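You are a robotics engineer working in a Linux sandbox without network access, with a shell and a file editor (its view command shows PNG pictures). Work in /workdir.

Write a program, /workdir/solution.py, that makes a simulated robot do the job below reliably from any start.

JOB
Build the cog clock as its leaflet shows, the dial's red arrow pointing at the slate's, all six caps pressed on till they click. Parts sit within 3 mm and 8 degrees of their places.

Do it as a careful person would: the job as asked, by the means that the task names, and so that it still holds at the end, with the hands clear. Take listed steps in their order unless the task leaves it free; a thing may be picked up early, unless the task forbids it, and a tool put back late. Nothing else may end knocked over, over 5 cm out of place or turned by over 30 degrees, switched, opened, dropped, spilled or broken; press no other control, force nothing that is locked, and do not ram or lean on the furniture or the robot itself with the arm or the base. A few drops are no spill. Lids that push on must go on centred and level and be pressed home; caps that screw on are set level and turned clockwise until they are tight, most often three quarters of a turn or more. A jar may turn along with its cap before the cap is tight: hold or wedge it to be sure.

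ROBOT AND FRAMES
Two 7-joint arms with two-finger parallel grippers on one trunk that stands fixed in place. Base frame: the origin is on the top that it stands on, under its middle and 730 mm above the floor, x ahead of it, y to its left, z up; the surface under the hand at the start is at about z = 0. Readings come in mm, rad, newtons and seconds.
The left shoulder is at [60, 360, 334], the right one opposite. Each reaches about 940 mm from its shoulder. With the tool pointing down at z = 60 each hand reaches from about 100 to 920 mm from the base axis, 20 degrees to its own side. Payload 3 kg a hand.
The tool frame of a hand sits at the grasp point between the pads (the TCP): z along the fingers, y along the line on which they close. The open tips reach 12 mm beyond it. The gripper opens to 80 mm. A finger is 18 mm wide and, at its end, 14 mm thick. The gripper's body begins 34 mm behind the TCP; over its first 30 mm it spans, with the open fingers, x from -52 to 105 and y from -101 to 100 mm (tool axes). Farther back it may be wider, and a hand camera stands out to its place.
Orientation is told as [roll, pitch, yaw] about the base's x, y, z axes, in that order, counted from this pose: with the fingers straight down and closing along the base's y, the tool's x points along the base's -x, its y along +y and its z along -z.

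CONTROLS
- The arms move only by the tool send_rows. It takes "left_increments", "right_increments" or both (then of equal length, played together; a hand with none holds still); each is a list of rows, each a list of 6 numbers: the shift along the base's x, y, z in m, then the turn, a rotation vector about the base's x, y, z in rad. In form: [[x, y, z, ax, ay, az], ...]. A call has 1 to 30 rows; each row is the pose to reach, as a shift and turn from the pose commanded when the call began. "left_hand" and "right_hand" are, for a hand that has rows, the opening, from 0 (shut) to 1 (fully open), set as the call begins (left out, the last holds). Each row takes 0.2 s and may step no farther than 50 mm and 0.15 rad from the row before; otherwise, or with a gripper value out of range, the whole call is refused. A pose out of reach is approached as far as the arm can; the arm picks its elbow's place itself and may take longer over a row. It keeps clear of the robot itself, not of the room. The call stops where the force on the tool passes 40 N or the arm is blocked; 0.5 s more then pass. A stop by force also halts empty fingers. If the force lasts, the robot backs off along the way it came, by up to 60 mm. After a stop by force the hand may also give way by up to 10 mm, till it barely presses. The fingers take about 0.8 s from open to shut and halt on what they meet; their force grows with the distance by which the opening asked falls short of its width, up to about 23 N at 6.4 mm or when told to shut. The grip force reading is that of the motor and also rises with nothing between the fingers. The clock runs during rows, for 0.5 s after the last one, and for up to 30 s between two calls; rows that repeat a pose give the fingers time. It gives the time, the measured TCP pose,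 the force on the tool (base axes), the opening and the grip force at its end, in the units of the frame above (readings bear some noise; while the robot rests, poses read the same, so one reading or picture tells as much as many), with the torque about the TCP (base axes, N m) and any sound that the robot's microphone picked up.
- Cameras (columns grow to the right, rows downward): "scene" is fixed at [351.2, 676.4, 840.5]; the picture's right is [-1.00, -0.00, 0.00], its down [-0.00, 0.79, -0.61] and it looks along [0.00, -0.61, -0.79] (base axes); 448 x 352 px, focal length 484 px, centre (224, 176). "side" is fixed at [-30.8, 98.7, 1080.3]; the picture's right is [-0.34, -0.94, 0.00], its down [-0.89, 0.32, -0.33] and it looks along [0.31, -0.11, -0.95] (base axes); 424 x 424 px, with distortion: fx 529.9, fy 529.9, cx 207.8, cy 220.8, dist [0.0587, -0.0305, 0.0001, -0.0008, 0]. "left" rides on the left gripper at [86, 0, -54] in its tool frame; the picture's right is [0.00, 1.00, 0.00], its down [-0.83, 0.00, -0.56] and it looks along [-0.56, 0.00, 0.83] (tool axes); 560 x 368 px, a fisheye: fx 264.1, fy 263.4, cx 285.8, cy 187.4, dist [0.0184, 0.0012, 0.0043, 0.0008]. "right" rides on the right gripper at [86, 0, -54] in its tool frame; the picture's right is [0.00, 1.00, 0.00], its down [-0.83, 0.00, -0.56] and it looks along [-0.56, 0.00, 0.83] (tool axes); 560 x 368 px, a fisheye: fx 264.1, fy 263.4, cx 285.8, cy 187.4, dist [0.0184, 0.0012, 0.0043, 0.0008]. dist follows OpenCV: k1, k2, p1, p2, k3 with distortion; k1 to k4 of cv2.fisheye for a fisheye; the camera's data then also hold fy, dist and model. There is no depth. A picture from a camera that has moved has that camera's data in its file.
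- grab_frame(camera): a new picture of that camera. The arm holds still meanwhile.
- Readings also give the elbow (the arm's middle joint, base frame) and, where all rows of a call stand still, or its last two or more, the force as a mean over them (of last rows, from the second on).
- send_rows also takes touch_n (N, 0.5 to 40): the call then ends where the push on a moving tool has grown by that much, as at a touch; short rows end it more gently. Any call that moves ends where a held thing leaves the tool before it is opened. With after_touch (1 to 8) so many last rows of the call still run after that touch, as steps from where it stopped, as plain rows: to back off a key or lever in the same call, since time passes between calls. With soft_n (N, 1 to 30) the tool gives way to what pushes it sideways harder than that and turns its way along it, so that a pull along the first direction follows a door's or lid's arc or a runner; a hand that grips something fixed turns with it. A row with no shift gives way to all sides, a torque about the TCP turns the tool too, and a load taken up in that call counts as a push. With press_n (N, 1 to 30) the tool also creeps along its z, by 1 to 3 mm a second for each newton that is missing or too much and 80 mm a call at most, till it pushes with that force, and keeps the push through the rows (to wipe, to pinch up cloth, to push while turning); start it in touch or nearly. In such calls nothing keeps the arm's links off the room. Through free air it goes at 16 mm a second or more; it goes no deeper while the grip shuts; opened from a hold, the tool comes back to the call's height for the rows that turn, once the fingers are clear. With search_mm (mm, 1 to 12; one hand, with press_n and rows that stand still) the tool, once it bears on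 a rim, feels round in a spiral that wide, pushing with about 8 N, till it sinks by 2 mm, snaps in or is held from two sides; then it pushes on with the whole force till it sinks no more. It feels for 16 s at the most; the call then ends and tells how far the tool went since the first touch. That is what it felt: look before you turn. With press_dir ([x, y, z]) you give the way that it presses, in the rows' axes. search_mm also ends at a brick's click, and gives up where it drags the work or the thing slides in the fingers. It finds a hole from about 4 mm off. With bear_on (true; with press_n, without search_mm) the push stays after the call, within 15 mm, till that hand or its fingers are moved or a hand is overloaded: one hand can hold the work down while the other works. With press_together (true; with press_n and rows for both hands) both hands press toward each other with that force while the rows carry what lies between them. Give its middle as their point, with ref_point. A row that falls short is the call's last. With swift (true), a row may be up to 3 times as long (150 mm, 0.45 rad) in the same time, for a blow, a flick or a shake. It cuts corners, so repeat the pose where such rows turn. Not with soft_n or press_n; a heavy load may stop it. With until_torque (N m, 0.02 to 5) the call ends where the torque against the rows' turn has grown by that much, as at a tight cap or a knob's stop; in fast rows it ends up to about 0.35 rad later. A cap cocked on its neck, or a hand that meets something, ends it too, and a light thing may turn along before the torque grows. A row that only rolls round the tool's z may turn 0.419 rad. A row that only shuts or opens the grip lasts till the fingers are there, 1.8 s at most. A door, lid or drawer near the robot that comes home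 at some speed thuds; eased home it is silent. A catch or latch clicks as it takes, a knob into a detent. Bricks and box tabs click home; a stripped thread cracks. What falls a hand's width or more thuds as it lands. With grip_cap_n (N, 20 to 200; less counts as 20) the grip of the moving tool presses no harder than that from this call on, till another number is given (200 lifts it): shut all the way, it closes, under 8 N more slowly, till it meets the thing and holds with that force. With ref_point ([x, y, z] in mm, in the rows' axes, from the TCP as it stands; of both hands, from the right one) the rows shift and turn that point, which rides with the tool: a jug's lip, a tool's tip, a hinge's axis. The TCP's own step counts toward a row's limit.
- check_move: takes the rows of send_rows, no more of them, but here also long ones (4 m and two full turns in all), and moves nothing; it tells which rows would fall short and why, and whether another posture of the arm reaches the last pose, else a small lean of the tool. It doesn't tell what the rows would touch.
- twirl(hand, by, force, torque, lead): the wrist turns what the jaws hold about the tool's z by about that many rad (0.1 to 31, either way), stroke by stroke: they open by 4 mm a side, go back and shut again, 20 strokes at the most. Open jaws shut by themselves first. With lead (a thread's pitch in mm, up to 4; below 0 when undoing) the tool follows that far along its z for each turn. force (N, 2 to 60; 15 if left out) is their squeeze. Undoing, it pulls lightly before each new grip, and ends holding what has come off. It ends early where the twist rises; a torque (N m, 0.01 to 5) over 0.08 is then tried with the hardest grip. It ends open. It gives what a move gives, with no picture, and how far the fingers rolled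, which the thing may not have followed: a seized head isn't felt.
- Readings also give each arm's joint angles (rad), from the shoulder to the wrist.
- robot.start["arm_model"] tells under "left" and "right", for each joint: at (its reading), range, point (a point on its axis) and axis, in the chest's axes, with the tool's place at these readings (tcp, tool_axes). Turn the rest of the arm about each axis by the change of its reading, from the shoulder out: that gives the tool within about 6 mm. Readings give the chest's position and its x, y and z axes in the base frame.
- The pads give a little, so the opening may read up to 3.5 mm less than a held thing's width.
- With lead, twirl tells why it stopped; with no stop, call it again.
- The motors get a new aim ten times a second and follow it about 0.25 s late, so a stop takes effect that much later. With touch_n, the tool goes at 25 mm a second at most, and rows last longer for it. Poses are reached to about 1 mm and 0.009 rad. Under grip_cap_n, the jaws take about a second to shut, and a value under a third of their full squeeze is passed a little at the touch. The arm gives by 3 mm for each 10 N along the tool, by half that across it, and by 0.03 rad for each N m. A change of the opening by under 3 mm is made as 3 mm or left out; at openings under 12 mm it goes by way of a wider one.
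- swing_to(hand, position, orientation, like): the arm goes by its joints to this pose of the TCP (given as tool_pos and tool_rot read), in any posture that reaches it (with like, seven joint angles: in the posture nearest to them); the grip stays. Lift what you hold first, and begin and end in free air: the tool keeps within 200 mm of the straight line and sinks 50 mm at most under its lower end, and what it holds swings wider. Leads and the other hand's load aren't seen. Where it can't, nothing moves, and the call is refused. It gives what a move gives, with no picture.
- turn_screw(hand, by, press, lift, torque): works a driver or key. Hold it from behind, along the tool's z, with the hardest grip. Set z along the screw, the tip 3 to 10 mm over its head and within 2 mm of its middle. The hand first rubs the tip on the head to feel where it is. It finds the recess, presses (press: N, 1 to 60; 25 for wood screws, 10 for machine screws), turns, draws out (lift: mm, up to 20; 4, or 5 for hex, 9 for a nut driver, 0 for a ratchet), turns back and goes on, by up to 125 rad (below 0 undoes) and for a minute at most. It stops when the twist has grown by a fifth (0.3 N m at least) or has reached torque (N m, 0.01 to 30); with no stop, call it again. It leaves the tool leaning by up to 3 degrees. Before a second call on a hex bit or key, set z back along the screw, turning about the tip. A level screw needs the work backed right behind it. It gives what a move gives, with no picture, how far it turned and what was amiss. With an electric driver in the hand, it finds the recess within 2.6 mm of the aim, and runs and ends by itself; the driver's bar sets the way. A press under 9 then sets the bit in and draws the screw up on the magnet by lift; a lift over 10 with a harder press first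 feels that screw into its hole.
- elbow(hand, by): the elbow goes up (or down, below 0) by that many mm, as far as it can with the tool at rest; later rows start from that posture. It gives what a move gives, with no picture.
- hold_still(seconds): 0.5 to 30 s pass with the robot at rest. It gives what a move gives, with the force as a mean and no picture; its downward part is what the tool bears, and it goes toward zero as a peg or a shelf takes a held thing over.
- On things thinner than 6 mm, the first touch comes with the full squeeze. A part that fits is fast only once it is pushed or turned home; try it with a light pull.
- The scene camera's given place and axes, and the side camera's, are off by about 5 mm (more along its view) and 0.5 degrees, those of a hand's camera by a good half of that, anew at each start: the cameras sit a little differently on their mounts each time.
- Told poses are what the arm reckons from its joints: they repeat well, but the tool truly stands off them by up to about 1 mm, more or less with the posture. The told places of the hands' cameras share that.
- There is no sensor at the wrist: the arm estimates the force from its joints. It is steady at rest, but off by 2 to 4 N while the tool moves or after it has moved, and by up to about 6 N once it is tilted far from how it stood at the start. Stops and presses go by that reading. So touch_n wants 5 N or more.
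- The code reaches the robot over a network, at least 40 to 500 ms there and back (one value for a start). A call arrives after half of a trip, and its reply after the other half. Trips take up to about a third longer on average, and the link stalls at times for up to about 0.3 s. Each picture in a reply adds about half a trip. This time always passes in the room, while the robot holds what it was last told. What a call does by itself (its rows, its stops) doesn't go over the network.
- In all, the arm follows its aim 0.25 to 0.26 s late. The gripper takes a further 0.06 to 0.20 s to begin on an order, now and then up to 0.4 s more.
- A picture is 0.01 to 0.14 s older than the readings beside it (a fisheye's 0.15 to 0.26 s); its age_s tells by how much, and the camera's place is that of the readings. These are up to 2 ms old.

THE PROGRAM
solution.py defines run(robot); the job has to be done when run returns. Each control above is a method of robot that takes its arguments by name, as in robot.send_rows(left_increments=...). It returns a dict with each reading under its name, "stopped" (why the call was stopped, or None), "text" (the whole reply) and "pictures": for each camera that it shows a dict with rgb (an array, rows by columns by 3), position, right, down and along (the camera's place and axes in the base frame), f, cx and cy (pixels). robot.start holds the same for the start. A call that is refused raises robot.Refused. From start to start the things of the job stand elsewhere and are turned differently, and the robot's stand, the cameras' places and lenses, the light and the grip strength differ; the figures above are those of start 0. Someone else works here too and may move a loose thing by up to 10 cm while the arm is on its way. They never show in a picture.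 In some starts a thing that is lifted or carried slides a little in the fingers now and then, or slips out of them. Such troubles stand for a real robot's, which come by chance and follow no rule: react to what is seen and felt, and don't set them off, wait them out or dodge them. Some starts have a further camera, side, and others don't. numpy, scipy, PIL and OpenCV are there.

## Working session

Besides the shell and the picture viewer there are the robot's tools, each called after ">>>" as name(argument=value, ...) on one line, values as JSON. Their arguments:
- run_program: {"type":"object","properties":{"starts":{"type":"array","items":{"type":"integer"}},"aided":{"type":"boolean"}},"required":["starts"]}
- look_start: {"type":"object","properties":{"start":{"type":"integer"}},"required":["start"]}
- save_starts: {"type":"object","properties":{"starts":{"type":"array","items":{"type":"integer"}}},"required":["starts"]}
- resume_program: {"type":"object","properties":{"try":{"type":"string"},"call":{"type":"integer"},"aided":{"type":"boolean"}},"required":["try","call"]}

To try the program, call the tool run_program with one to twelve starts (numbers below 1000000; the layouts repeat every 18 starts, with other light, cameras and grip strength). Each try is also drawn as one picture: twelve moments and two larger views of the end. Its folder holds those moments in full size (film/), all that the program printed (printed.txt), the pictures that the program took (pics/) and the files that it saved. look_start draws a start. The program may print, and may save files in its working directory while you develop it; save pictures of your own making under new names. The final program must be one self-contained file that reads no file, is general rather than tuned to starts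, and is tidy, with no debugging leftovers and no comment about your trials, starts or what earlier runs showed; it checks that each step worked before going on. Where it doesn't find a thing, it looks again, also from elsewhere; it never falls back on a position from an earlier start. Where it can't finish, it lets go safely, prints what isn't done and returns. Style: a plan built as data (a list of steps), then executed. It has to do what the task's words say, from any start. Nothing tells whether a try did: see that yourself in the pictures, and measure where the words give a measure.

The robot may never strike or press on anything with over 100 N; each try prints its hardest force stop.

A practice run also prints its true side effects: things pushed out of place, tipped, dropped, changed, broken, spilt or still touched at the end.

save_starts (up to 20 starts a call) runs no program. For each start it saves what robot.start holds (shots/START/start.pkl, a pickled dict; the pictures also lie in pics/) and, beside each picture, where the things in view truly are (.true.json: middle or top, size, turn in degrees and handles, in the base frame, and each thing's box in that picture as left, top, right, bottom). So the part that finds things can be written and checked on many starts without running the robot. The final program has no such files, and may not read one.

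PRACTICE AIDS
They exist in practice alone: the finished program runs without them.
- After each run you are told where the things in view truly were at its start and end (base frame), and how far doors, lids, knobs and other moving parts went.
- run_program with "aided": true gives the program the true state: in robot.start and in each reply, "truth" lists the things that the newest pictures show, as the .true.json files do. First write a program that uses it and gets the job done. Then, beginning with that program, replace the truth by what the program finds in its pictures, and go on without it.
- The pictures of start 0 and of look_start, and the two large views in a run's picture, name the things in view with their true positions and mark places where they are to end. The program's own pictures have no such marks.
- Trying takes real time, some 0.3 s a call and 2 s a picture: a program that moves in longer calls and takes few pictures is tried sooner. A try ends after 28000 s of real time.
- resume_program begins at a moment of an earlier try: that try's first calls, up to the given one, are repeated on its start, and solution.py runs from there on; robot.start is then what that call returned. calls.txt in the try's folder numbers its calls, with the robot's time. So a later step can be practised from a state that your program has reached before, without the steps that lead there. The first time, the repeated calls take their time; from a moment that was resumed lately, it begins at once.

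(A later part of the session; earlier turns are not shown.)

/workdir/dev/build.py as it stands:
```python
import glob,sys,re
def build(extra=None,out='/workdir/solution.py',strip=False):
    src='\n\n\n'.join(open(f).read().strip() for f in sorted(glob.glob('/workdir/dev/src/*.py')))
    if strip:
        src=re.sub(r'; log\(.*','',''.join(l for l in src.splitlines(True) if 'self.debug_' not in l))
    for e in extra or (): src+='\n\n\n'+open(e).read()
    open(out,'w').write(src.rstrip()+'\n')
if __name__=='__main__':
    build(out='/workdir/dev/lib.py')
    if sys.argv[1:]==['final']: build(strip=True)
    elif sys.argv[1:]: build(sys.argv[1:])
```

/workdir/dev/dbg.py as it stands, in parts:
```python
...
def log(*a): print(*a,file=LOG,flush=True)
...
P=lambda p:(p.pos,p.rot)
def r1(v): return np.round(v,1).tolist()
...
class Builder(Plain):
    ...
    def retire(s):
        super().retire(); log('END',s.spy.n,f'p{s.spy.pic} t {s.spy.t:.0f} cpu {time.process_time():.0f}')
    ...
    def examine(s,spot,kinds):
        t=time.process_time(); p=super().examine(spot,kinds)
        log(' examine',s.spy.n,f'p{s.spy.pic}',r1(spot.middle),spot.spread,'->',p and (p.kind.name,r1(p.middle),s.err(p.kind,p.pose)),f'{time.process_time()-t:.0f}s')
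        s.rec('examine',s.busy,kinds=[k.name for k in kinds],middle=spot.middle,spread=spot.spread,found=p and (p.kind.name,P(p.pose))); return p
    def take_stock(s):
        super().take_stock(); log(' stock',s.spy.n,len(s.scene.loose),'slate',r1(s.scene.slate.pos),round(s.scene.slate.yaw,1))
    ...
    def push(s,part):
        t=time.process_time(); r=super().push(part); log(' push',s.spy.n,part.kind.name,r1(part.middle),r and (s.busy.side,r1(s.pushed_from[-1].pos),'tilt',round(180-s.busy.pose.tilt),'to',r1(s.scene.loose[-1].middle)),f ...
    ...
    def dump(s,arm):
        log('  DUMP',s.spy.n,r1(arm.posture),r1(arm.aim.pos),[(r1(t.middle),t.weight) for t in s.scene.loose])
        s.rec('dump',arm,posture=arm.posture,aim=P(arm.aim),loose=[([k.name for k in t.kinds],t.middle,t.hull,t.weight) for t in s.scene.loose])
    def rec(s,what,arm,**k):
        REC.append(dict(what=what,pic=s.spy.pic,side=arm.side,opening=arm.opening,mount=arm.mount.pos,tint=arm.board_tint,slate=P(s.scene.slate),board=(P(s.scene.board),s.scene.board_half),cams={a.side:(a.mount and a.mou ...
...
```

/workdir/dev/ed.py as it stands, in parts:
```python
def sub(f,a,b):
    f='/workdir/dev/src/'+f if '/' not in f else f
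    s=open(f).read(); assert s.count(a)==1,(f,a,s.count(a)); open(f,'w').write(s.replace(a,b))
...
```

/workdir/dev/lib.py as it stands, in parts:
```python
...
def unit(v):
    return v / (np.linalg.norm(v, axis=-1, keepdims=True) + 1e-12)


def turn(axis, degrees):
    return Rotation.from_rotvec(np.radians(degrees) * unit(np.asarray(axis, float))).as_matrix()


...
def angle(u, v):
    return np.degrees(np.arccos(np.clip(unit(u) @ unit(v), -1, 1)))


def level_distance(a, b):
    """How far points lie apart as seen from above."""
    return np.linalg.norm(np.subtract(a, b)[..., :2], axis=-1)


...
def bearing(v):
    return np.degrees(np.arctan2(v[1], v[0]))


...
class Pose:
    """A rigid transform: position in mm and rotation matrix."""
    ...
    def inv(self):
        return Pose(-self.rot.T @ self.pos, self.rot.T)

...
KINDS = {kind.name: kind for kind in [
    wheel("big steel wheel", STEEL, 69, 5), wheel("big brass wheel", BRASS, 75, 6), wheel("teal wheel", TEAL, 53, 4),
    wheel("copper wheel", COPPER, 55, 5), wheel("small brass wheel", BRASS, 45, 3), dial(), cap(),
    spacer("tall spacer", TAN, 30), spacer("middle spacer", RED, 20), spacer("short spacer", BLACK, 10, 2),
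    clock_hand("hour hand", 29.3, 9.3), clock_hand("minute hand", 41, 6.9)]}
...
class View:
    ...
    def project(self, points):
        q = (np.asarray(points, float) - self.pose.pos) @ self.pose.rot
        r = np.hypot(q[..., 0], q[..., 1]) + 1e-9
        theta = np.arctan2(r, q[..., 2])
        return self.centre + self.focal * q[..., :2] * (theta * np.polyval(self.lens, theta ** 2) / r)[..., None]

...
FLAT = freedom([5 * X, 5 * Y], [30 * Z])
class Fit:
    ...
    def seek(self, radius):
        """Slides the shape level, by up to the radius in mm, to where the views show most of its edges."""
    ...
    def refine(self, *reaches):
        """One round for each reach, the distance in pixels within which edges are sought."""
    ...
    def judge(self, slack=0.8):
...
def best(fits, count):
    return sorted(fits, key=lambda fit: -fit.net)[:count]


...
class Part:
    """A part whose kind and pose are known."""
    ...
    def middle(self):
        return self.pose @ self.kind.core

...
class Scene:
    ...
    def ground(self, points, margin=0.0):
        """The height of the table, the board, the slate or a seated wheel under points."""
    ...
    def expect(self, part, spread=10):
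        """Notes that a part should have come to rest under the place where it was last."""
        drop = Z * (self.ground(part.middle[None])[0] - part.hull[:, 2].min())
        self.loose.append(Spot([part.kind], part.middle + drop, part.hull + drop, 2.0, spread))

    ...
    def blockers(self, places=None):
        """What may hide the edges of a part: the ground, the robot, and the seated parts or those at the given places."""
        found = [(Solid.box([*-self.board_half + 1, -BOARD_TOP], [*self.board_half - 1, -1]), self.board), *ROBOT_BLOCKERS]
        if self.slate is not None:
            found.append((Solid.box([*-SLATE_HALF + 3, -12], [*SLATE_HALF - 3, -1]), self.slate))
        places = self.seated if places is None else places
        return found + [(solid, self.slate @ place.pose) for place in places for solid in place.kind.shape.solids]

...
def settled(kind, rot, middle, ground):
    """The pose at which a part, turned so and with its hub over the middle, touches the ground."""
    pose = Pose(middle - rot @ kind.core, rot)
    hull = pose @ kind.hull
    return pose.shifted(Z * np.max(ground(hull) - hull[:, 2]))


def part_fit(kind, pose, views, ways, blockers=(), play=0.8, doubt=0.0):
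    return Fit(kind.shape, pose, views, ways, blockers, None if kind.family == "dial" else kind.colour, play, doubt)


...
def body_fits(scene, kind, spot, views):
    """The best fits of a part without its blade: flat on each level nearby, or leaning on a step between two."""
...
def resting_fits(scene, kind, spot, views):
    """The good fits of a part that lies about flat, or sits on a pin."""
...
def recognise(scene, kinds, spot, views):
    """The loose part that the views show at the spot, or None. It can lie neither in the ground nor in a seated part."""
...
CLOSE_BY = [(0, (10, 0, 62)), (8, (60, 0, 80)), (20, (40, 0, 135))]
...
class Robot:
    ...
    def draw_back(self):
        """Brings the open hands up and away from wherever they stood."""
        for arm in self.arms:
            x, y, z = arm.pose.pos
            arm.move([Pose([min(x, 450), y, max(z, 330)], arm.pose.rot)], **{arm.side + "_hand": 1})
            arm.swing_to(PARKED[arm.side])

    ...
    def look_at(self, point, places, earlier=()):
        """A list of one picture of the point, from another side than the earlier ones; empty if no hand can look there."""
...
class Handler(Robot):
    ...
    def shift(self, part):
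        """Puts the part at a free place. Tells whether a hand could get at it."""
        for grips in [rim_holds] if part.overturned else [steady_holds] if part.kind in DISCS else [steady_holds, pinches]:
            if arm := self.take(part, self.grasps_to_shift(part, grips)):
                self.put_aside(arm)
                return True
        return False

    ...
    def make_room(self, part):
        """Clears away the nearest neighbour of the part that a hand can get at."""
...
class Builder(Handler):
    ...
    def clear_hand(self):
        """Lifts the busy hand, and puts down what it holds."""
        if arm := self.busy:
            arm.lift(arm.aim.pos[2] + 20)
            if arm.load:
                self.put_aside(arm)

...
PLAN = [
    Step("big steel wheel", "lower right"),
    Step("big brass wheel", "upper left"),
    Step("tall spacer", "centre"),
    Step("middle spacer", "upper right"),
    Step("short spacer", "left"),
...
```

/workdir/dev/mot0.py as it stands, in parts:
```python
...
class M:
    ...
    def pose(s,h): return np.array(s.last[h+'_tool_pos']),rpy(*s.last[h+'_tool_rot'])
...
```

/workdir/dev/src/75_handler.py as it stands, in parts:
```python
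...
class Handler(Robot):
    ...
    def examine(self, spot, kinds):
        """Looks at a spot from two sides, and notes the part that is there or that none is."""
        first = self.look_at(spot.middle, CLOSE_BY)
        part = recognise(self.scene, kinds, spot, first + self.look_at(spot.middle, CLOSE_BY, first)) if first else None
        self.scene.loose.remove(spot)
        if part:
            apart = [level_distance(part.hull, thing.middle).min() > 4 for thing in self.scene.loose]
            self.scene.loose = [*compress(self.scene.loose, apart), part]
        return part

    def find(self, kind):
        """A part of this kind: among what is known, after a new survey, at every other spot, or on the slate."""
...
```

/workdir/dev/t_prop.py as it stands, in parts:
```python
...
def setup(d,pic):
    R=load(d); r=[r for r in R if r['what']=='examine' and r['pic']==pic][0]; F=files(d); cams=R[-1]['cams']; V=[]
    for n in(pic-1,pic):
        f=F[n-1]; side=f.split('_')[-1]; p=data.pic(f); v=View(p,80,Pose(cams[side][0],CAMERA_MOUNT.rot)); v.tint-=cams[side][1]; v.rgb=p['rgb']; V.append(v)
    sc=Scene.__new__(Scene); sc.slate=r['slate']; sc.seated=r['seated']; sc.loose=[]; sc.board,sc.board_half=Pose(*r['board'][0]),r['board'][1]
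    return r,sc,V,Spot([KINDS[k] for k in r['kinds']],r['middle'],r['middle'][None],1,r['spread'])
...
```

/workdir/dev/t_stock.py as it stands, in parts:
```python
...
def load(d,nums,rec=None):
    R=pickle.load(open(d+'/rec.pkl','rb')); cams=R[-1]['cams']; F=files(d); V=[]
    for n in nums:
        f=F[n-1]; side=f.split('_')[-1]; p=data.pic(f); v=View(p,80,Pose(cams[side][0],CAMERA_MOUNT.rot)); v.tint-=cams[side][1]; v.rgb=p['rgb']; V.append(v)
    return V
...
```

View /workdir/view/a.png

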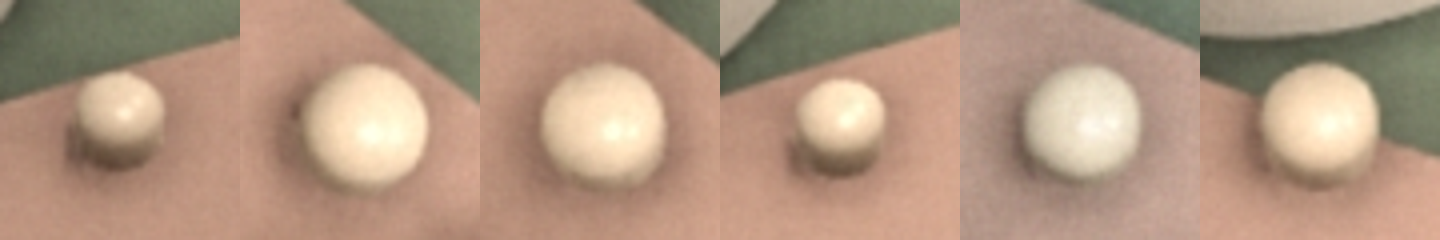

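```bash
cd /workdir/dev && cat plain.py | head -30; cat > t_cap.py <<'EOF'
from t_prop import *
import glob,os
def one(o):
    d,pic=o
    try: r,sc,V,spot=setup(d,pic)
    except Exception as e: return None
    kind=KINDS['cap']; p=Part(kind,Pose(*r['found'][1])); level=sc.ground(p.middle[None])[0]; out=[]
    for rots in [np.eye(3)],[turn(X,180)],[turn(Z,y)@turn(X,90) for y in range(0,360,20)]:
        F=[part_fit(kind,settled(kind,rot,p.middle,lambda _:level),V,FLAT,sc.blockers()).seek(6) for rot in rots]
        out.append(best((f.refine(4,3,3,2).judge() for f in best(F,4)),1)[0])
    T=[t for t in r['truth'] if 'cap' in t['name'] and np.linalg.norm(p.middle-t['centre'])<10]
    az=angle(*[(v.pose.pos-p.middle) for v in V])
    return dict(d=d,pic=pic,mid=p.middle,tilt=p.pose.tilt,nets=[f.net for f in out],shares=[f.share for f in out],true=T[0].get('tilt') if T else None,az=az,axis=out[2].pose.axis,
       eye=[unit((v.pose.pos-p.middle)*(X+Y))@out[2].pose.axis for v in V],
       crops=[cv2.resize(cv2.getRectSubPix(np.ascontiguousarray(v.rgb),(56,56),tuple(map(float,v.project(p.middle[None])[0]))),(112,112),interpolation=cv2.INTER_CUBIC) for v in V])
if __name__=='__main__':
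    O=[]
    for d in sorted(glob.glob('/workdir/runs/0[5-9]*')):
        if not os.path.exists(d+'/rec.pkl'): continue
        try: R=pickle.load(open(d+'/rec.pkl','rb'))
        except Exception: continue
        O+=[(d,r['pic'],r['found'][1][1][2,2]) for r in R if r['what']=='examine' and r.get('found') and r['found'][0]=='cap']
    print(len(O),sum(abs(o[2])<0.7 for o in O))
    sel=[o[:2] for i,o in enumerate(O) if o[2]<0.9 or i%3==0]
    with Pool(2) as P: res=[x for x in P.map(one,sel) if x]
    pickle.dump(res,open('/tmp/caps.pkl','wb'))
    up=np.array([x['nets'][0]-x['nets'][2] for x in res if x['tilt']<25]); print('upright margin',len(up),np.percentile(up,[0,2,10,25,50]).round(1))
    for i,x in enumerate(x for x in res if x['tilt']>=25): print(i,x['d'][14:],x['pic'],x['mid'].round().tolist(),round(x['tilt']),'true',x['true'],'nets',np.round(x['nets']).tolist(),'az',round(x['az']),'eye',np.round(x['eye'],1).tolist())
EOF
timeout 560 python t_cap.py
```

```text
from recs import *
class Run:
    """state of a run of the final build, from its pictures"""
    def __init__(s,name):
        s.d='/workdir/runs/'+name; s.F=files(s.d); s.cam={}; V=[]
        for side,n in(('left',4),('right',5)):
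            P=[data.pic(f) for f in s.F if f.endswith(side)][:n]; m=find_mount(P[0],80); own=[View(p,80,m) for p in P]
            t=commonest_tint(np.vstack([v.board_tint() for v in own])); s.cam[side]=m,t
            for v in own: v.tint-=t
            V+=own
        s.scene=Scene(V); s.scene.find_slate(V)
    def view(s,n,opening=80):
        f=[f for f in s.F if int(f.split('/')[-1].split('_')[0])==n][0]; p=data.pic(f); m,t=s.cam[f.split('_')[-1]]
        v=View(p,opening,m); v.tint-=t; v.rgb=p['rgb']; return v
    def builder(s,steps):
        b=Builder.__new__(Builder); b.scene=s.scene; s.scene.seated=[]
        for st in steps: s.scene.seated.append(b.place_of(st))
        b.debug_slate=lambda *a:0; b.debug_confirm=lambda k,v,seen,f:print('   ',k.name,f'sh{f.share:.2f} d{np.round(f.pose.pos-seen.pos,1)} dyaw {wrap(f.pose.yaw-seen.yaw):.1f} f{f.firmness[-1]:.0f}')
        b.debug_load=lambda a,v,f,g,h:print('    load firm',round(f.share,2),round(f.net),'slid',round(g.share,2),round(g.net),'tilt',round(g.pose.tilt))
        return b
340 14
upright margin 106 [-13.6   0.1  27.3  40.2  53.4]
0 057_start790 60 [174.0, -139.0, 6.0] 180 true None nets [36.0, 94.0, 35.0] az 47 eye [-0.8, 1.0]
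1 057_start790 63 [377.0, -197.0, 20.0] 87 true None nets [5.0, -19.0, 76.0] az 23 eye [-0.9, 0.9]
2 062_start1030 88 [172.0, -197.0, 6.0] 180 true None nets [43.0, 101.0, 29.0] az 46 eye [-0.9, 1.0]
3 062_start1030 91 [403.0, -212.0, 21.0] 86 true None nets [-8.0, -13.0, 79.0] az 40 eye [-1.0, 0.6]
4 062_start1090 91 [164.0, -239.0, 8.0] 166 true None nets [71.0, 99.0, 35.0] az 11 eye [1.0, 0.9]
5 062_start1090 94 [422.0, -255.0, 20.0] 85 true None nets [-10.0, -22.0, 69.0] az 38 eye [-0.9, 0.8]
6 062_start1150 68 [175.0, -137.0, 6.0] 180 true None nets [48.0, 94.0, 29.0] az 23 eye [1.0, -0.9]
7 062_start1150 71 [175.0, -137.0, 6.0] 180 true None nets [4.0, 90.0, 15.0] az 43 eye [-1.0, 0.9]
8 062_start1150 74 [356.0, -195.0, 20.0] 90 true None nets [-11.0, -34.0, 71.0] az 21 eye [-0.9, 0.9]
9 062_start1150 77 [375.0, -211.0, 20.0] 90 true None nets [-11.0, -35.0, 72.0] az 22 eye [-1.0, 0.9]
10 062_start1183 87 [156.0, -178.0, 6.0] 180 true None nets [14.0, 108.0, 34.0] az 47 eye [-1.0, 1.0]
11 062_start1183 90 [405.0, -276.0, 20.0] 90 true None nets [-7.0, -24.0, 65.0] az 38 eye [-0.9, 0.7]
12 062_start1213 101 [160.0, 257.0, 7.0] 171 true None nets [38.0, 85.0, 20.0] az 30 eye [1.0, 0.6]
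13 062_start1213 104 [344.0, 172.0, 20.0] 90 true None nets [-3.0, -31.0, 64.0] az 21 eye [-1.0, 0.7]
14 065_start10 98 [165.0, -237.0, 8.0] 167 true None nets [73.0, 94.0, 36.0] az 10 eye [0.9, 1.0]
15 065_start10 101 [412.0, -289.0, 20.0] 90 true None nets [-1.0, -14.0, 91.0] az 23 eye [-1.0, 0.9]
16 067_start1428 190 [125.0, -350.0, 8.0] 88 true None nets [-4.0, -17.0, -5.0] az 43 eye [1.0, 0.4]
17 067_start1485 118 [158.0, -300.0, 21.0] 74 true None nets [30.0, -5.0, -4.0] az 28 eye [0.9, 0.5]
18 067_start1503 244 [155.0, -298.0, 20.0] 87 true None nets [51.0, 16.0, 17.0] az 22 eye [0.9, 1.0]
19 067_start1503 275 [155.0, -298.0, 21.0] 79 true None nets [53.0, 7.0, 11.0] az 22 eye [1.0, 0.7]
20 072_start1503 117 [158.0, -312.0, 20.0] 90 true None nets [44.0, -1.0, 10.0] az 32 eye [0.9, 0.6]
21 072_start1503 120 [143.0, -319.0, 20.0] 94 true None nets [55.0, 23.0, 7.0] az 28 eye [0.7, 1.0]
```

```bash
cd /workdir/dev && cat > t_cap2.py <<'EOF'
from t_prop import *
for d,pic in [('072_start1503',117),('072_start1503',120),('067_start1485',118),('067_start1503',244),('067_start1503',275),('067_start1428',190)]:
    r,sc,V,spot=setup('/workdir/runs/'+d,pic); kind=KINDS['cap']
    print(d,pic,spot.middle.round(1),spot.spread,r['kinds'])
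    for sp in (spot.spread,spot.spread+15):
        spot.spread=sp
        F=body_fits(sc,kind,spot,V)
        print('   ',sp,[(Part(kind,f.pose).middle.round().tolist(),round(f.pose.tilt),round(f.net),round(f.share,2)) for f in F[:3]])
        F=best(resting_fits(sc,kind,spot,V),2)
        print('     ->',[(Part(kind,f.pose).middle.round().tolist(),round(f.pose.tilt),round(f.net),round(f.share,2)) for f in F[:3]])
EOF
timeout 560 python t_cap2.py
```

```text
072_start1503 117 [ 154.1 -300.9   18. ] 10 ['cap']
    10 [([158.0, -312.0, 20.0], 90, 7, np.float64(0.45)), ([158.0, -312.0, 20.0], 90, 2, np.float64(0.42)), ([158.0, -312.0, 20.0], 90, 2, np.float64(0.42))]
     -> [([158.0, -312.0, 20.0], 90, 7, np.float64(0.45)), ([158.0, -312.0, 20.0], 90, 2, np.float64(0.42))]
    25 [([158.0, -313.0, 18.0], 0, 44, np.float64(0.63)), ([158.0, -312.0, 20.0], 90, 3, np.float64(0.42)), ([159.0, -312.0, 20.0], 90, 0, np.float64(0.41))]
     -> [([158.0, -313.0, 18.0], 0, 44, np.float64(0.63)), ([158.0, -313.0, 18.0], 1, 36, np.float64(0.64))]
072_start1503 120 [ 157.9 -311.6   20. ] 10 ['cap']
    10 [([145.0, -317.0, 20.0], 90, 0, np.float64(0.41)), ([145.0, -317.0, 20.0], 90, -7, np.float64(0.37)), ([145.0, -318.0, 20.0], 90, -12, np.float64(0.34))]
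     -> [([143.0, -319.0, 17.0], 94, 16, np.float64(0.53)), ([143.0, -319.0, 17.0], 93, 16, np.float64(0.53))]
    25 [([143.0, -319.0, 18.0], 0, 56, np.float64(0.71)), ([144.0, -318.0, 18.0], 180, 16, np.float64(0.46)), ([144.0, -316.0, 20.0], 90, 9, np.float64(0.46))]
     -> [([143.0, -319.0, 18.0], 0, 56, np.float64(0.71)), ([142.0, -319.0, 18.0], 2, 48, np.float64(0.71))]
067_start1485 118 [ 164.5 -318.    28.8] 14 ['cap', 'tall spacer', 'middle spacer', 'short spacer', 'hour hand', 'minute hand']
    14 [([160.0, -302.0, 20.0], 90, -16, np.float64(0.33)), ([159.0, -302.0, 20.0], 90, -18, np.float64(0.32)), ([159.0, -302.0, 20.0], 90, -23, np.float64(0.29))]
     -> [([158.0, -300.0, 17.0], 74, 2, np.float64(0.45)), ([158.0, -300.0, 17.0], 74, 0, np.float64(0.44))]
    29 [([156.0, -298.0, 18.0], 0, 30, np.float64(0.55)), ([155.0, -298.0, 13.0], 81, 11, np.float64(0.52)), ([151.0, -293.0, 9.0], 54, 11, np.float64(0.6))]
     -> [([156.0, -298.0, 18.0], 0, 30, np.float64(0.55)), ([156.0, -298.0, 18.0], 1, 21, np.float64(0.55))]
067_start1503 244 [ 141.7 -281.5   30.9] 14 ['cap', 'tall spacer', 'middle spacer', 'short spacer', 'hour hand', 'minute hand']
    14 [([156.0, -297.0, 20.0], 90, 3, np.float64(0.42)), ([145.0, -274.0, 6.0], 0, -2, np.float64(0.31)), ([147.0, -292.0, 8.0], 90, -7, np.float64(0.3))]
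     -> [([155.0, -298.0, 18.0], 87, 9, np.float64(0.48)), ([156.0, -297.0, 20.0], 90, 3, np.float64(0.42))]
    29 [([154.0, -301.0, 18.0], 0, 51, np.float64(0.65)), ([155.0, -303.0, 15.0], 62, 23, np.float64(0.6)), ([155.0, -303.0, 15.0], 65, 22, np.float64(0.6))]
     -> [([154.0, -301.0, 18.0], 0, 51, np.float64(0.65)), ([154.0, -301.0, 18.0], 1, 42, np.float64(0.65))]
067_start1503 275 [ 142.3 -281.3   33.1] 14 ['cap', 'tall spacer', 'middle spacer', 'short spacer', 'hour hand', 'minute hand']
    14 [([155.0, -296.0, 20.0], 90, -2, np.float64(0.4)), ([145.0, -275.0, 6.0], 0, -2, np.float64(0.32)), ([147.0, -293.0, 8.0], 90, -5, np.float64(0.33))]
     -> [([155.0, -298.0, 18.0], 79, 20, np.float64(0.54)), ([155.0, -296.0, 20.0], 90, -2, np.float64(0.4))]
    29 [([154.0, -301.0, 18.0], 0, 53, np.float64(0.66)), ([155.0, -303.0, 14.0], 63, 27, np.float64(0.64)), ([155.0, -303.0, 14.0], 70, 25, np.float64(0.62))]
     -> [([154.0, -301.0, 18.0], 0, 53, np.float64(0.66)), ([154.0, -301.0, 18.0], 1, 43, np.float64(0.66))]
067_start1428 190 [ 130.2 -344.6    5. ] 10 ['minute hand', 'cap']
    10 [([120.0, -335.0, 6.0], 0, 1, np.float64(0.37)), ([126.0, -348.0, 8.0], 90, -2, np.float64(0.37)), ([127.0, -356.0, 8.0], 90, -3, np.float64(0.38))]
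     -> [([125.0, -350.0, 6.0], 88, -1, np.float64(0.4)), ([126.0, -357.0, 7.0], 89, -4, np.float64(0.4))]
    25 [([117.0, -328.0, 6.0], 0, 0, np.float64(0.37)), ([126.0, -348.0, 8.0], 90, -2, np.float64(0.37)), ([121.0, -329.0, 8.0], 90, -4, np.float64(0.32))]
     -> [([117.0, -329.0, 7.0], 1, -1, np.float64(0.39)), ([125.0, -350.0, 6.0], 88, -1, np.float64(0.4))]
```

```bash
cd /workdir/dev && python - <<'EOF'
import pickle,numpy as np
res=pickle.load(open('/tmp/caps.pkl','rb'))
S=sorted((round(max(x['shares']),2),x['d'][14:],x['pic'],x['mid'].round().tolist(),round(x['tilt']),np.round(x['nets']).tolist()) for x in res)
for s in S[:12]: print(s)
EOF
ls x_*.py; cat x_drop.py | head -40; git -C /workdir log --oneline 2>/dev/null | head -3
```

```text
(np.float64(0.29), '065_start10', 66, [474.0, -57.0, 54.0], 0, [-17.0, -52.0, -13.0])
(np.float64(0.31), '067_start1428', 190, [125.0, -350.0, 8.0], 88, [-4.0, -17.0, -5.0])
(np.float64(0.33), '065_start9', 64, [331.0, -78.0, 54.0], 0, [-8.0, -32.0, -7.0])
(np.float64(0.41), '065_start7', 58, [319.0, -86.0, 43.0], 0, [-10.0, -35.0, 4.0])
(np.float64(0.42), '067_start1466', 88, [201.0, -118.0, 18.0], 0, [5.0, -31.0, -29.0])
(np.float64(0.49), '062_start1183', 104, [245.0, 215.0, 19.0], 4, [21.0, 1.0, 8.0])
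(np.float64(0.55), '067_start1485', 118, [158.0, -300.0, 21.0], 74, [30.0, -5.0, -4.0])
(np.float64(0.56), '051_start3', 44, [275.0, 322.0, 18.0], 1, [36.0, -22.0, -5.0])
(np.float64(0.56), '067_start1466', 105, [252.0, 358.0, 18.0], 0, [35.0, -49.0, -7.0])
(np.float64(0.57), '050_start489', 79, [208.0, -201.0, 18.0], 0, [38.0, 0.0, 11.0])
(np.float64(0.57), '062_start1071', 91, [156.0, -301.0, 18.0], 0, [32.0, -7.0, 5.0])
(np.float64(0.57), '065_start7', 101, [216.0, 212.0, 18.0], 0, [33.0, -4.0, 0.0])
x_cap.py
x_corner.py
x_drop.py
x_elbow.py
x_flip.py
x_glide.py
x_hidden.py
x_near.py
x_o2.py
x_o3.py
x_oracle.py
x_shift.py
x_tip.py
x_turned.py
PLAN[:] = [PLAN[0], PLAN[2], PLAN[5], PLAN[6], PLAN[9], PLAN[12], *PLAN[14:]]
Sound = Builder
class Builder(Sound):
    dropped = set()
    def debug_entry(s, arm, end, brink, ok):
        super().debug_entry(arm, end, brink, ok)
        if ok and s.step not in s.dropped:
            s.dropped.add(s.step)
            arm.sink(max(brink - 10, end.pos[2] + 1), 10, 3)
            part = arm.load.carried(arm.pose)
            arm.let_go(OPENING); arm.lift(brink + 15)
            raise Slip(part)
```

```bash
cd /workdir/dev && cat > e1.py <<'EOF'
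from ed import *
sub('75_handler.py','''        """Looks at a spot from two sides, and notes the part that is there or that none is."""
        first = self.look_at(spot.middle, CLOSE_BY)
        part = recognise(self.scene, kinds, spot, first + self.look_at(spot.middle, CLOSE_BY, first)) if first else None
''','''        """Looks at a spot from two sides, and notes the part that is there or that none is.

        A part at the fringe of the search may be taken for another pose, so it is sought again about its own place.
        """
        views = self.look_at(spot.middle, CLOSE_BY)
        views += self.look_at(spot.middle, CLOSE_BY, views) if views else []
        part = recognise(self.scene, kinds, spot, views) if views else None
        if part and level_distance(part.middle, spot.middle) > spot.spread - 3:
            part = recognise(self.scene, kinds, replace(spot, middle=part.middle, spread=10), views) or part
''')
EOF
python e1.py && rm e1.py && cat x_cap.py x_near.py | head -50
```

```text
def run(robot):
    arm = Arm(robot, "left")
    for force in range(10, 31, 4):
        if CLICK not in arm.sounds:
            arm.bear_down(force); print(force, arm.pose.pos.round(1), arm.sounds)
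    arm.lift(87)
def run(robot):
    b=Builder(robot); b.step=PLAN[0]; b.draw_back(); b.take_stock()
    near=lambda t: t.middle[0]<125 or (t.middle[0]<190 and abs(t.middle[1])>235)
    for t in sorted([t for t in b.scene.loose if near(t)],key=lambda t:-t.middle[0]):
        log('STEP',b.spy.n,[k.name for k in t.kinds],r1(t.middle),f't {b.spy.t:.0f} cpu {time.process_time():.0f}')
        try:
            if t not in b.scene.loose: continue
            p=t if isinstance(t,Part) else b.examine(t,t.kinds)
            if p and not b.shift(p): log('  NOWAY')
        except Trouble as e:
            log('  TROUBLE',e)
            try: b.clear_hand()
            except Trouble as e: log('  TROUBLE2',e)
    b.retire()
```

```bash
cd /workdir/dev && cat > x_ped.py <<'EOF'
_dt=Builder.debug_take
def _take(s,arm,part,fit):
    _dt(s,arm,part,fit); log('  pre',arm.side,'open',arm.opening,'place',r1(arm.pose.inv@part.middle-30*Z),'lean',round(180-arm.pose.tilt),'yaw',round(bearing(-arm.pose.rot[:,0])),s.tk)
Builder.debug_take=_take
def run(robot):
    b=Builder(robot); b.step=PLAN[9]; b.draw_back(); b.take_stock(); at=np.array([154,-301,18.]); cap=KINDS['cap']
    for n in range(6):
        t=min([t for t in b.scene.loose if cap in t.kinds],key=lambda t:np.linalg.norm(t.middle-at))
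        log('STEP',b.spy.n,r1(t.middle),f't {b.spy.t:.0f} cpu {time.process_time():.0f}')
        try:
            p=t if isinstance(t,Part) else b.examine(t,[cap])
            if not p: break
            at=p.middle
            if b.shift(p): print('GOT',n); break
            if not b.push(p): b.make_room(p)
        except Stuck as e: print('STUCK',e); break
        except Trouble as e:
            log('  TROUBLE',e); print(e)
            if isinstance(e,Slip): b.scene.expect(e.part,spread=40)
            b.clear_hand()
    b.retire()
EOF
cd .. && python dev/build.py dev/dbg.py dev/x_ped.py
```

```text
(no output)
```

>>> run_program(starts=[1503,117,585,1071,9,1485])

```text
start 1503: the program ran to its end; ended at 224 s after 153 calls; force stops 0; side effects: none; picture: runs/073_start1503/film.png
truly, at the start (base frame, mm): slate plaque middle [315.0, 0.0, 52.0], turned -90.0 degrees; big brass wheel middle [330.0, 300.0, 18.0], turned -123.0 degrees; copper wheel middle [402.0, 171.0, 18.0], turned -103.0 degrees; short spacer middle [153.0, 156.0, 17.0], turned -19.0 degrees; big steel wheel middle [457.0, -331.0, 18.0], turned -93.0 degrees; teal wheel middle [427.0, -235.0, 18.0], turned -17.0 degrees; short spacer middle [158.0, 200.0, 17.0], turned -78.0 degrees; small brass wheel middle [315.0, 190.0, 18.0], turned -90.0 degrees; middle spacer middle [131.0, 248.0, 10.0], turned -68.0 degrees; tall spacer middle [103.0, 168.0, 15.0], turned 104.0 degrees; clock dial middle [259.0, -278.0, 18.0], turned 155.0 degrees; hour hand middle [112.0, 46.0, 5.0], turned -128.0 degrees; minute hand middle [173.0, -52.0, 17.0], turned -167.0 degrees; pearl cap middle [63.0, 159.0, 6.0], turned -140.0 degrees; pearl cap middle [187.0, -144.0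, 18.0], turned 114.0 degrees; pearl cap middle [-29.0, 111.0, 6.0], turned -106.0 degrees
truly, at the end (base frame, mm): slate plaque middle [315.0, 0.0, 52.0], turned -90.0 degrees; big brass wheel middle [330.0, 300.0, 18.0], turned -123.0 degrees; copper wheel middle [402.0, 171.0, 18.0], turned -103.0 degrees; short spacer middle [153.0, 156.0, 17.0], turned -19.0 degrees; big steel wheel middle [457.0, -331.0, 18.0], turned -93.0 degrees; teal wheel middle [427.0, -235.0, 18.0], turned -17.0 degrees; short spacer middle [158.0, 200.0, 17.0], turned -78.0 degrees; small brass wheel middle [315.0, 190.0, 18.0], turned -90.0 degrees; middle spacer middle [131.0, 248.0, 10.0], turned -68.0 degrees; tall spacer middle [103.0, 168.0, 15.0], turned 104.0 degrees; clock dial middle [380.0, -494.0, 6.0], turned 150.0 degrees; hour hand middle [112.0, 46.0, 5.0], turned -128.0 degrees; minute hand middle [173.0, -52.0, 17.0], turned -167.0 degrees; pearl cap middle [63.0, 159.0, 6.0], turned -140.0 degrees; pearl cap middle [187.0, -144.0, 18.0], turned 114.0 degrees; pearl cap middle [-29.0, 111.0, 6.0], turned -106.0 degrees
the fingers did not close squarely on the cap

start 117: the program ran to its end; ended at 221 s after 155 calls; force stops 0; side effects: none; picture: runs/073_start117/film.png
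truly, at the start (base frame, mm): slate plaque middle [315.0, 0.0, 52.0], turned -90.0 degrees; big brass wheel middle [330.0, 300.0, 18.0], turned -123.0 degrees; copper wheel middle [402.0, 171.0, 18.0], turned -103.0 degrees; short spacer middle [153.0, 156.0, 17.0], turned -19.0 degrees; big steel wheel middle [457.0, -331.0, 18.0], turned -93.0 degrees; teal wheel middle [427.0, -235.0, 18.0], turned -17.0 degrees; short spacer middle [158.0, 200.0, 17.0], turned -78.0 degrees; small brass wheel middle [315.0, 190.0, 18.0], turned -90.0 degrees; middle spacer middle [131.0, 248.0, 10.0], turned -68.0 degrees; tall spacer middle [103.0, 168.0, 15.0], turned 104.0 degrees; clock dial middle [259.0, -278.0, 18.0], turned 155.0 degrees; hour hand middle [112.0, 46.0, 5.0], turned -128.0 degrees; minute hand middle [173.0, -52.0, 17.0], turned -167.0 degrees; pearl cap middle [63.0, 159.0, 6.0], turned -140.0 degrees; pearl cap middle [187.0, -144.0, 18.0], turned 114.0 degrees; pearl cap middle [-29.0, 111.0, 6.0], turned -106.0 degrees
truly, at the end (base frame, mm): slate plaque middle [315.0, 0.0, 52.0], turned -90.0 degrees; big brass wheel middle [330.0, 300.0, 18.0], turned -123.0 degrees; copper wheel middle [402.0, 171.0, 18.0], turned -103.0 degrees; short spacer middle [153.0, 156.0, 17.0], turned -19.0 degrees; big steel wheel middle [457.0, -331.0, 18.0], turned -93.0 degrees; teal wheel middle [427.0, -235.0, 18.0], turned -17.0 degrees; short spacer middle [158.0, 200.0, 17.0], turned -77.0 degrees; small brass wheel middle [315.0, 190.0, 18.0], turned -90.0 degrees; middle spacer middle [131.0, 248.0, 10.0], turned -68.0 degrees; tall spacer middle [103.0, 168.0, 15.0], turned 104.0 degrees; clock dial middle [377.0, -489.0, 6.0], turned 150.0 degrees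; hour hand middle [112.0, 46.0, 5.0], turned -128.0 degrees; minute hand middle [173.0, -52.0, 17.0], turned -167.0 degrees; pearl cap middle [63.0, 159.0, 6.0], turned -140.0 degrees; pearl cap middle [187.0, -144.0, 18.0], turned 114.0 degrees; pearl cap middle [-29.0, 111.0, 6.0], turned -106.0 degrees
GOT 1

start 585: the program ran to its end; ended at 68 s after 55 calls; force stops 0; side effects: none; picture: runs/073_start585/film.png
truly, at the start (base frame, mm): slate plaque middle [315.0, 0.0, 52.0], turned -90.0 degrees; big brass wheel middle [330.0, 300.0, 18.0], turned -123.0 degrees; copper wheel middle [402.0, 171.0, 18.0], turned -103.0 degrees; short spacer middle [153.0, 156.0, 17.0], turned -19.0 degrees; big steel wheel middle [457.0, -331.0, 18.0], turned -93.0 degrees; teal wheel middle [427.0, -235.0, 18.0], turned -17.0 degrees; short spacer middle [158.0, 200.0, 17.0], turned -78.0 degrees; small brass wheel middle [315.0, 190.0, 18.0], turned -90.0 degrees; middle spacer middle [131.0, 248.0, 10.0], turned -68.0 degrees; tall spacer middle [103.0, 168.0, 15.0], turned 104.0 degrees; clock dial middle [259.0, -278.0, 18.0], turned 155.0 degrees; hour hand middle [112.0, 46.0, 5.0], turned -128.0 degrees; minute hand middle [173.0, -52.0, 17.0], turned -167.0 degrees; pearl cap middle [63.0, 159.0, 6.0], turned -140.0 degrees; pearl cap middle [187.0, -144.0, 18.0], turned 114.0 degrees; pearl cap middle [-29.0, 111.0, 6.0], turned -106.0 degrees
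truly, at the end (base frame, mm): slate plaque middle [315.0, 0.0, 52.0], turned -90.0 degrees; big brass wheel middle [330.0, 300.0, 18.0], turned -123.0 degrees; copper wheel middle [402.0, 171.0, 18.0], turned -103.0 degrees; short spacer middle [153.0, 156.0, 17.0], turned -19.0 degrees; big steel wheel middle [457.0, -331.0, 18.0], turned -93.0 degrees; teal wheel middle [427.0, -235.0, 18.0], turned -17.0 degrees; short spacer middle [158.0, 200.0, 17.0], turned -78.0 degrees; small brass wheel middle [315.0, 190.0, 18.0], turned -90.0 degrees; middle spacer middle [131.0, 248.0, 10.0], turned -68.0 degrees; tall spacer middle [103.0, 168.0, 15.0], turned 104.0 degrees; clock dial middle [259.0, -278.0, 18.0], turned 155.0 degrees; hour hand middle [112.0, 46.0, 5.0], turned -128.0 degrees; minute hand middle [173.0, -52.0, 17.0], turned -167.0 degrees; pearl cap middle [63.0, 159.0, 6.0], turned -140.0 degrees; pearl cap middle [187.0, -144.0, 18.0], turned 114.0 degrees; pearl cap middle [-29.0, 111.0, 6.0], turned -106.0 degrees

start 1071: the program ran to its end; ended at 260 s after 185 calls; force stops 0; side effects: none; picture: runs/073_start1071/film.png
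truly, at the start (base frame, mm): slate plaque middle [315.0, 0.0, 52.0], turned -90.0 degrees; big brass wheel middle [330.0, 300.0, 18.0], turned -123.0 degrees; copper wheel middle [402.0, 171.0, 18.0], turned -103.0 degrees; short spacer middle [153.0, 156.0, 17.0], turned -19.0 degrees; big steel wheel middle [457.0, -331.0, 18.0], turned -93.0 degrees; teal wheel middle [427.0, -235.0, 18.0], turned -17.0 degrees; short spacer middle [158.0, 200.0, 17.0], turned -78.0 degrees; small brass wheel middle [315.0, 190.0, 18.0], turned -90.0 degrees; middle spacer middle [131.0, 248.0, 10.0], turned -68.0 degrees; tall spacer middle [103.0, 168.0, 15.0], turned 104.0 degrees; clock dial middle [259.0, -278.0, 18.0], turned 155.0 degrees; hour hand middle [112.0, 46.0, 5.0], turned -128.0 degrees; minute hand middle [173.0, -52.0, 17.0], turned -167.0 degrees; pearl cap middle [63.0, 159.0, 6.0], turned -140.0 degrees; pearl cap middle [187.0, -144.0, 18.0], turned 114.0 degrees; pearl cap middle [-29.0, 111.0, 6.0], turned -106.0 degrees
truly, at the end (base frame, mm): slate plaque middle [315.0, 0.0, 52.0], turned -90.0 degrees; big brass wheel middle [330.0, 300.0, 18.0], turned -123.0 degrees; copper wheel middle [402.0, 171.0, 18.0], turned -103.0 degrees; short spacer middle [153.0, 156.0, 17.0], turned -19.0 degrees; big steel wheel middle [457.0, -331.0, 18.0], turned -93.0 degrees; teal wheel middle [427.0, -235.0, 18.0], turned -17.0 degrees; short spacer middle [158.0, 200.0, 17.0], turned -77.0 degrees; small brass wheel middle [315.0, 190.0, 18.0], turned -90.0 degrees; middle spacer middle [131.0, 248.0, 10.0], turned -68.0 degrees; tall spacer middle [103.0, 168.0, 15.0], turned 104.0 degrees; clock dial middle [378.0, -494.0, 6.0], turned 150.0 degrees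; hour hand middle [112.0, 46.0, 5.0], turned -128.0 degrees; minute hand middle [173.0, -52.0, 17.0], turned -167.0 degrees; pearl cap middle [63.0, 159.0, 6.0], turned -140.0 degrees; pearl cap middle [187.0, -144.0, 18.0], turned 114.0 degrees; pearl cap middle [-29.0, 111.0, 6.0], turned -106.0 degrees
GOT 1

start 9: the program ran to its end; ended at 217 s after 153 calls; force stops 0; side effects: none; picture: runs/073_start9/film.png
truly, at the start (base frame, mm): slate plaque middle [315.0, 0.0, 52.0], turned -90.0 degrees; big brass wheel middle [330.0, 300.0, 18.0], turned -123.0 degrees; copper wheel middle [402.0, 171.0, 18.0], turned -103.0 degrees; short spacer middle [153.0, 156.0, 17.0], turned -19.0 degrees; big steel wheel middle [457.0, -331.0, 18.0], turned -93.0 degrees; teal wheel middle [427.0, -235.0, 18.0], turned -17.0 degrees; short spacer middle [158.0, 200.0, 17.0], turned -77.0 degrees; small brass wheel middle [315.0, 190.0, 18.0], turned -90.0 degrees; middle spacer middle [131.0, 248.0, 10.0], turned -68.0 degrees; tall spacer middle [103.0, 168.0, 15.0], turned 104.0 degrees; clock dial middle [259.0, -278.0, 18.0], turned 155.0 degrees; hour hand middle [112.0, 46.0, 5.0], turned -128.0 degrees; minute hand middle [173.0, -52.0, 17.0], turned -167.0 degrees; pearl cap middle [63.0, 159.0, 6.0], turned -140.0 degrees; pearl cap middle [187.0, -144.0, 18.0], turned 114.0 degrees; pearl cap middle [-29.0, 111.0, 6.0], turned -106.0 degrees
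truly, at the end (base frame, mm): slate plaque middle [315.0, 0.0, 52.0], turned -90.0 degrees; big brass wheel middle [330.0, 300.0, 18.0], turned -123.0 degrees; copper wheel middle [402.0, 171.0, 18.0], turned -103.0 degrees; short spacer middle [153.0, 156.0, 17.0], turned -19.0 degrees; big steel wheel middle [457.0, -331.0, 18.0], turned -93.0 degrees; teal wheel middle [427.0, -235.0, 18.0], turned -17.0 degrees; short spacer middle [158.0, 200.0, 17.0], turned -77.0 degrees; small brass wheel middle [315.0, 190.0, 18.0], turned -90.0 degrees; middle spacer middle [131.0, 248.0, 10.0], turned -68.0 degrees; tall spacer middle [103.0, 168.0, 15.0], turned 104.0 degrees; clock dial middle [378.0, -488.0, 6.0], turned 166.0 degrees; hour hand middle [112.0, 46.0, 5.0], turned -128.0 degrees; minute hand middle [173.0, -52.0, 17.0], turned -167.0 degrees; pearl cap middle [63.0, 159.0, 6.0], turned -140.0 degrees; pearl cap middle [187.0, -144.0, 18.0], turned 114.0 degrees; pearl cap middle [-29.0, 111.0, 6.0], turned -106.0 degrees
GOT 1

start 1485: the program ran to its end; ended at 225 s after 175 calls; force stops 0; side effects: none; picture: runs/073_start1485/film.png
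truly, at the start (base frame, mm): slate plaque middle [315.0, 0.0, 52.0], turned -90.0 degrees; big brass wheel middle [330.0, 300.0, 18.0], turned -123.0 degrees; copper wheel middle [402.0, 171.0, 18.0], turned -103.0 degrees; short spacer middle [153.0, 156.0, 17.0], turned -19.0 degrees; big steel wheel middle [457.0, -331.0, 18.0], turned -93.0 degrees; teal wheel middle [427.0, -235.0, 18.0], turned -17.0 degrees; short spacer middle [158.0, 200.0, 17.0], turned -78.0 degrees; small brass wheel middle [315.0, 190.0, 18.0], turned -90.0 degrees; middle spacer middle [131.0, 248.0, 10.0], turned -68.0 degrees; tall spacer middle [103.0, 168.0, 15.0], turned 104.0 degrees; clock dial middle [259.0, -278.0, 18.0], turned 155.0 degrees; hour hand middle [112.0, 46.0, 5.0], turned -128.0 degrees; minute hand middle [173.0, -52.0, 17.0], turned -167.0 degrees; pearl cap middle [63.0, 159.0, 6.0], turned -140.0 degrees; pearl cap middle [187.0, -144.0, 18.0], turned 114.0 degrees; pearl cap middle [-29.0, 111.0, 6.0], turned -106.0 degrees
truly, at the end (base frame, mm): slate plaque middle [315.0, 0.0, 52.0], turned -90.0 degrees; big brass wheel middle [330.0, 300.0, 18.0], turned -123.0 degrees; copper wheel middle [402.0, 171.0, 18.0], turned -103.0 degrees; short spacer middle [153.0, 156.0, 17.0], turned -19.0 degrees; big steel wheel middle [457.0, -331.0, 18.0], turned -93.0 degrees; teal wheel middle [427.0, -235.0, 18.0], turned -17.0 degrees; short spacer middle [158.0, 200.0, 17.0], turned -77.0 degrees; small brass wheel middle [315.0, 190.0, 18.0], turned -90.0 degrees; middle spacer middle [131.0, 248.0, 10.0], turned -68.0 degrees; tall spacer middle [103.0, 168.0, 15.0], turned 104.0 degrees; clock dial middle [382.0, -493.0, 6.0], turned 166.0 degrees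; hour hand middle [112.0, 46.0, 5.0], turned -128.0 degrees; minute hand middle [173.0, -52.0, 17.0], turned -167.0 degrees; pearl cap middle [63.0, 159.0, 6.0], turned -140.0 degrees; pearl cap middle [187.0, -144.0, 18.0], turned 114.0 degrees; pearl cap middle [-29.0, 111.0, 6.0], turned -106.0 degrees
GOT 1
```

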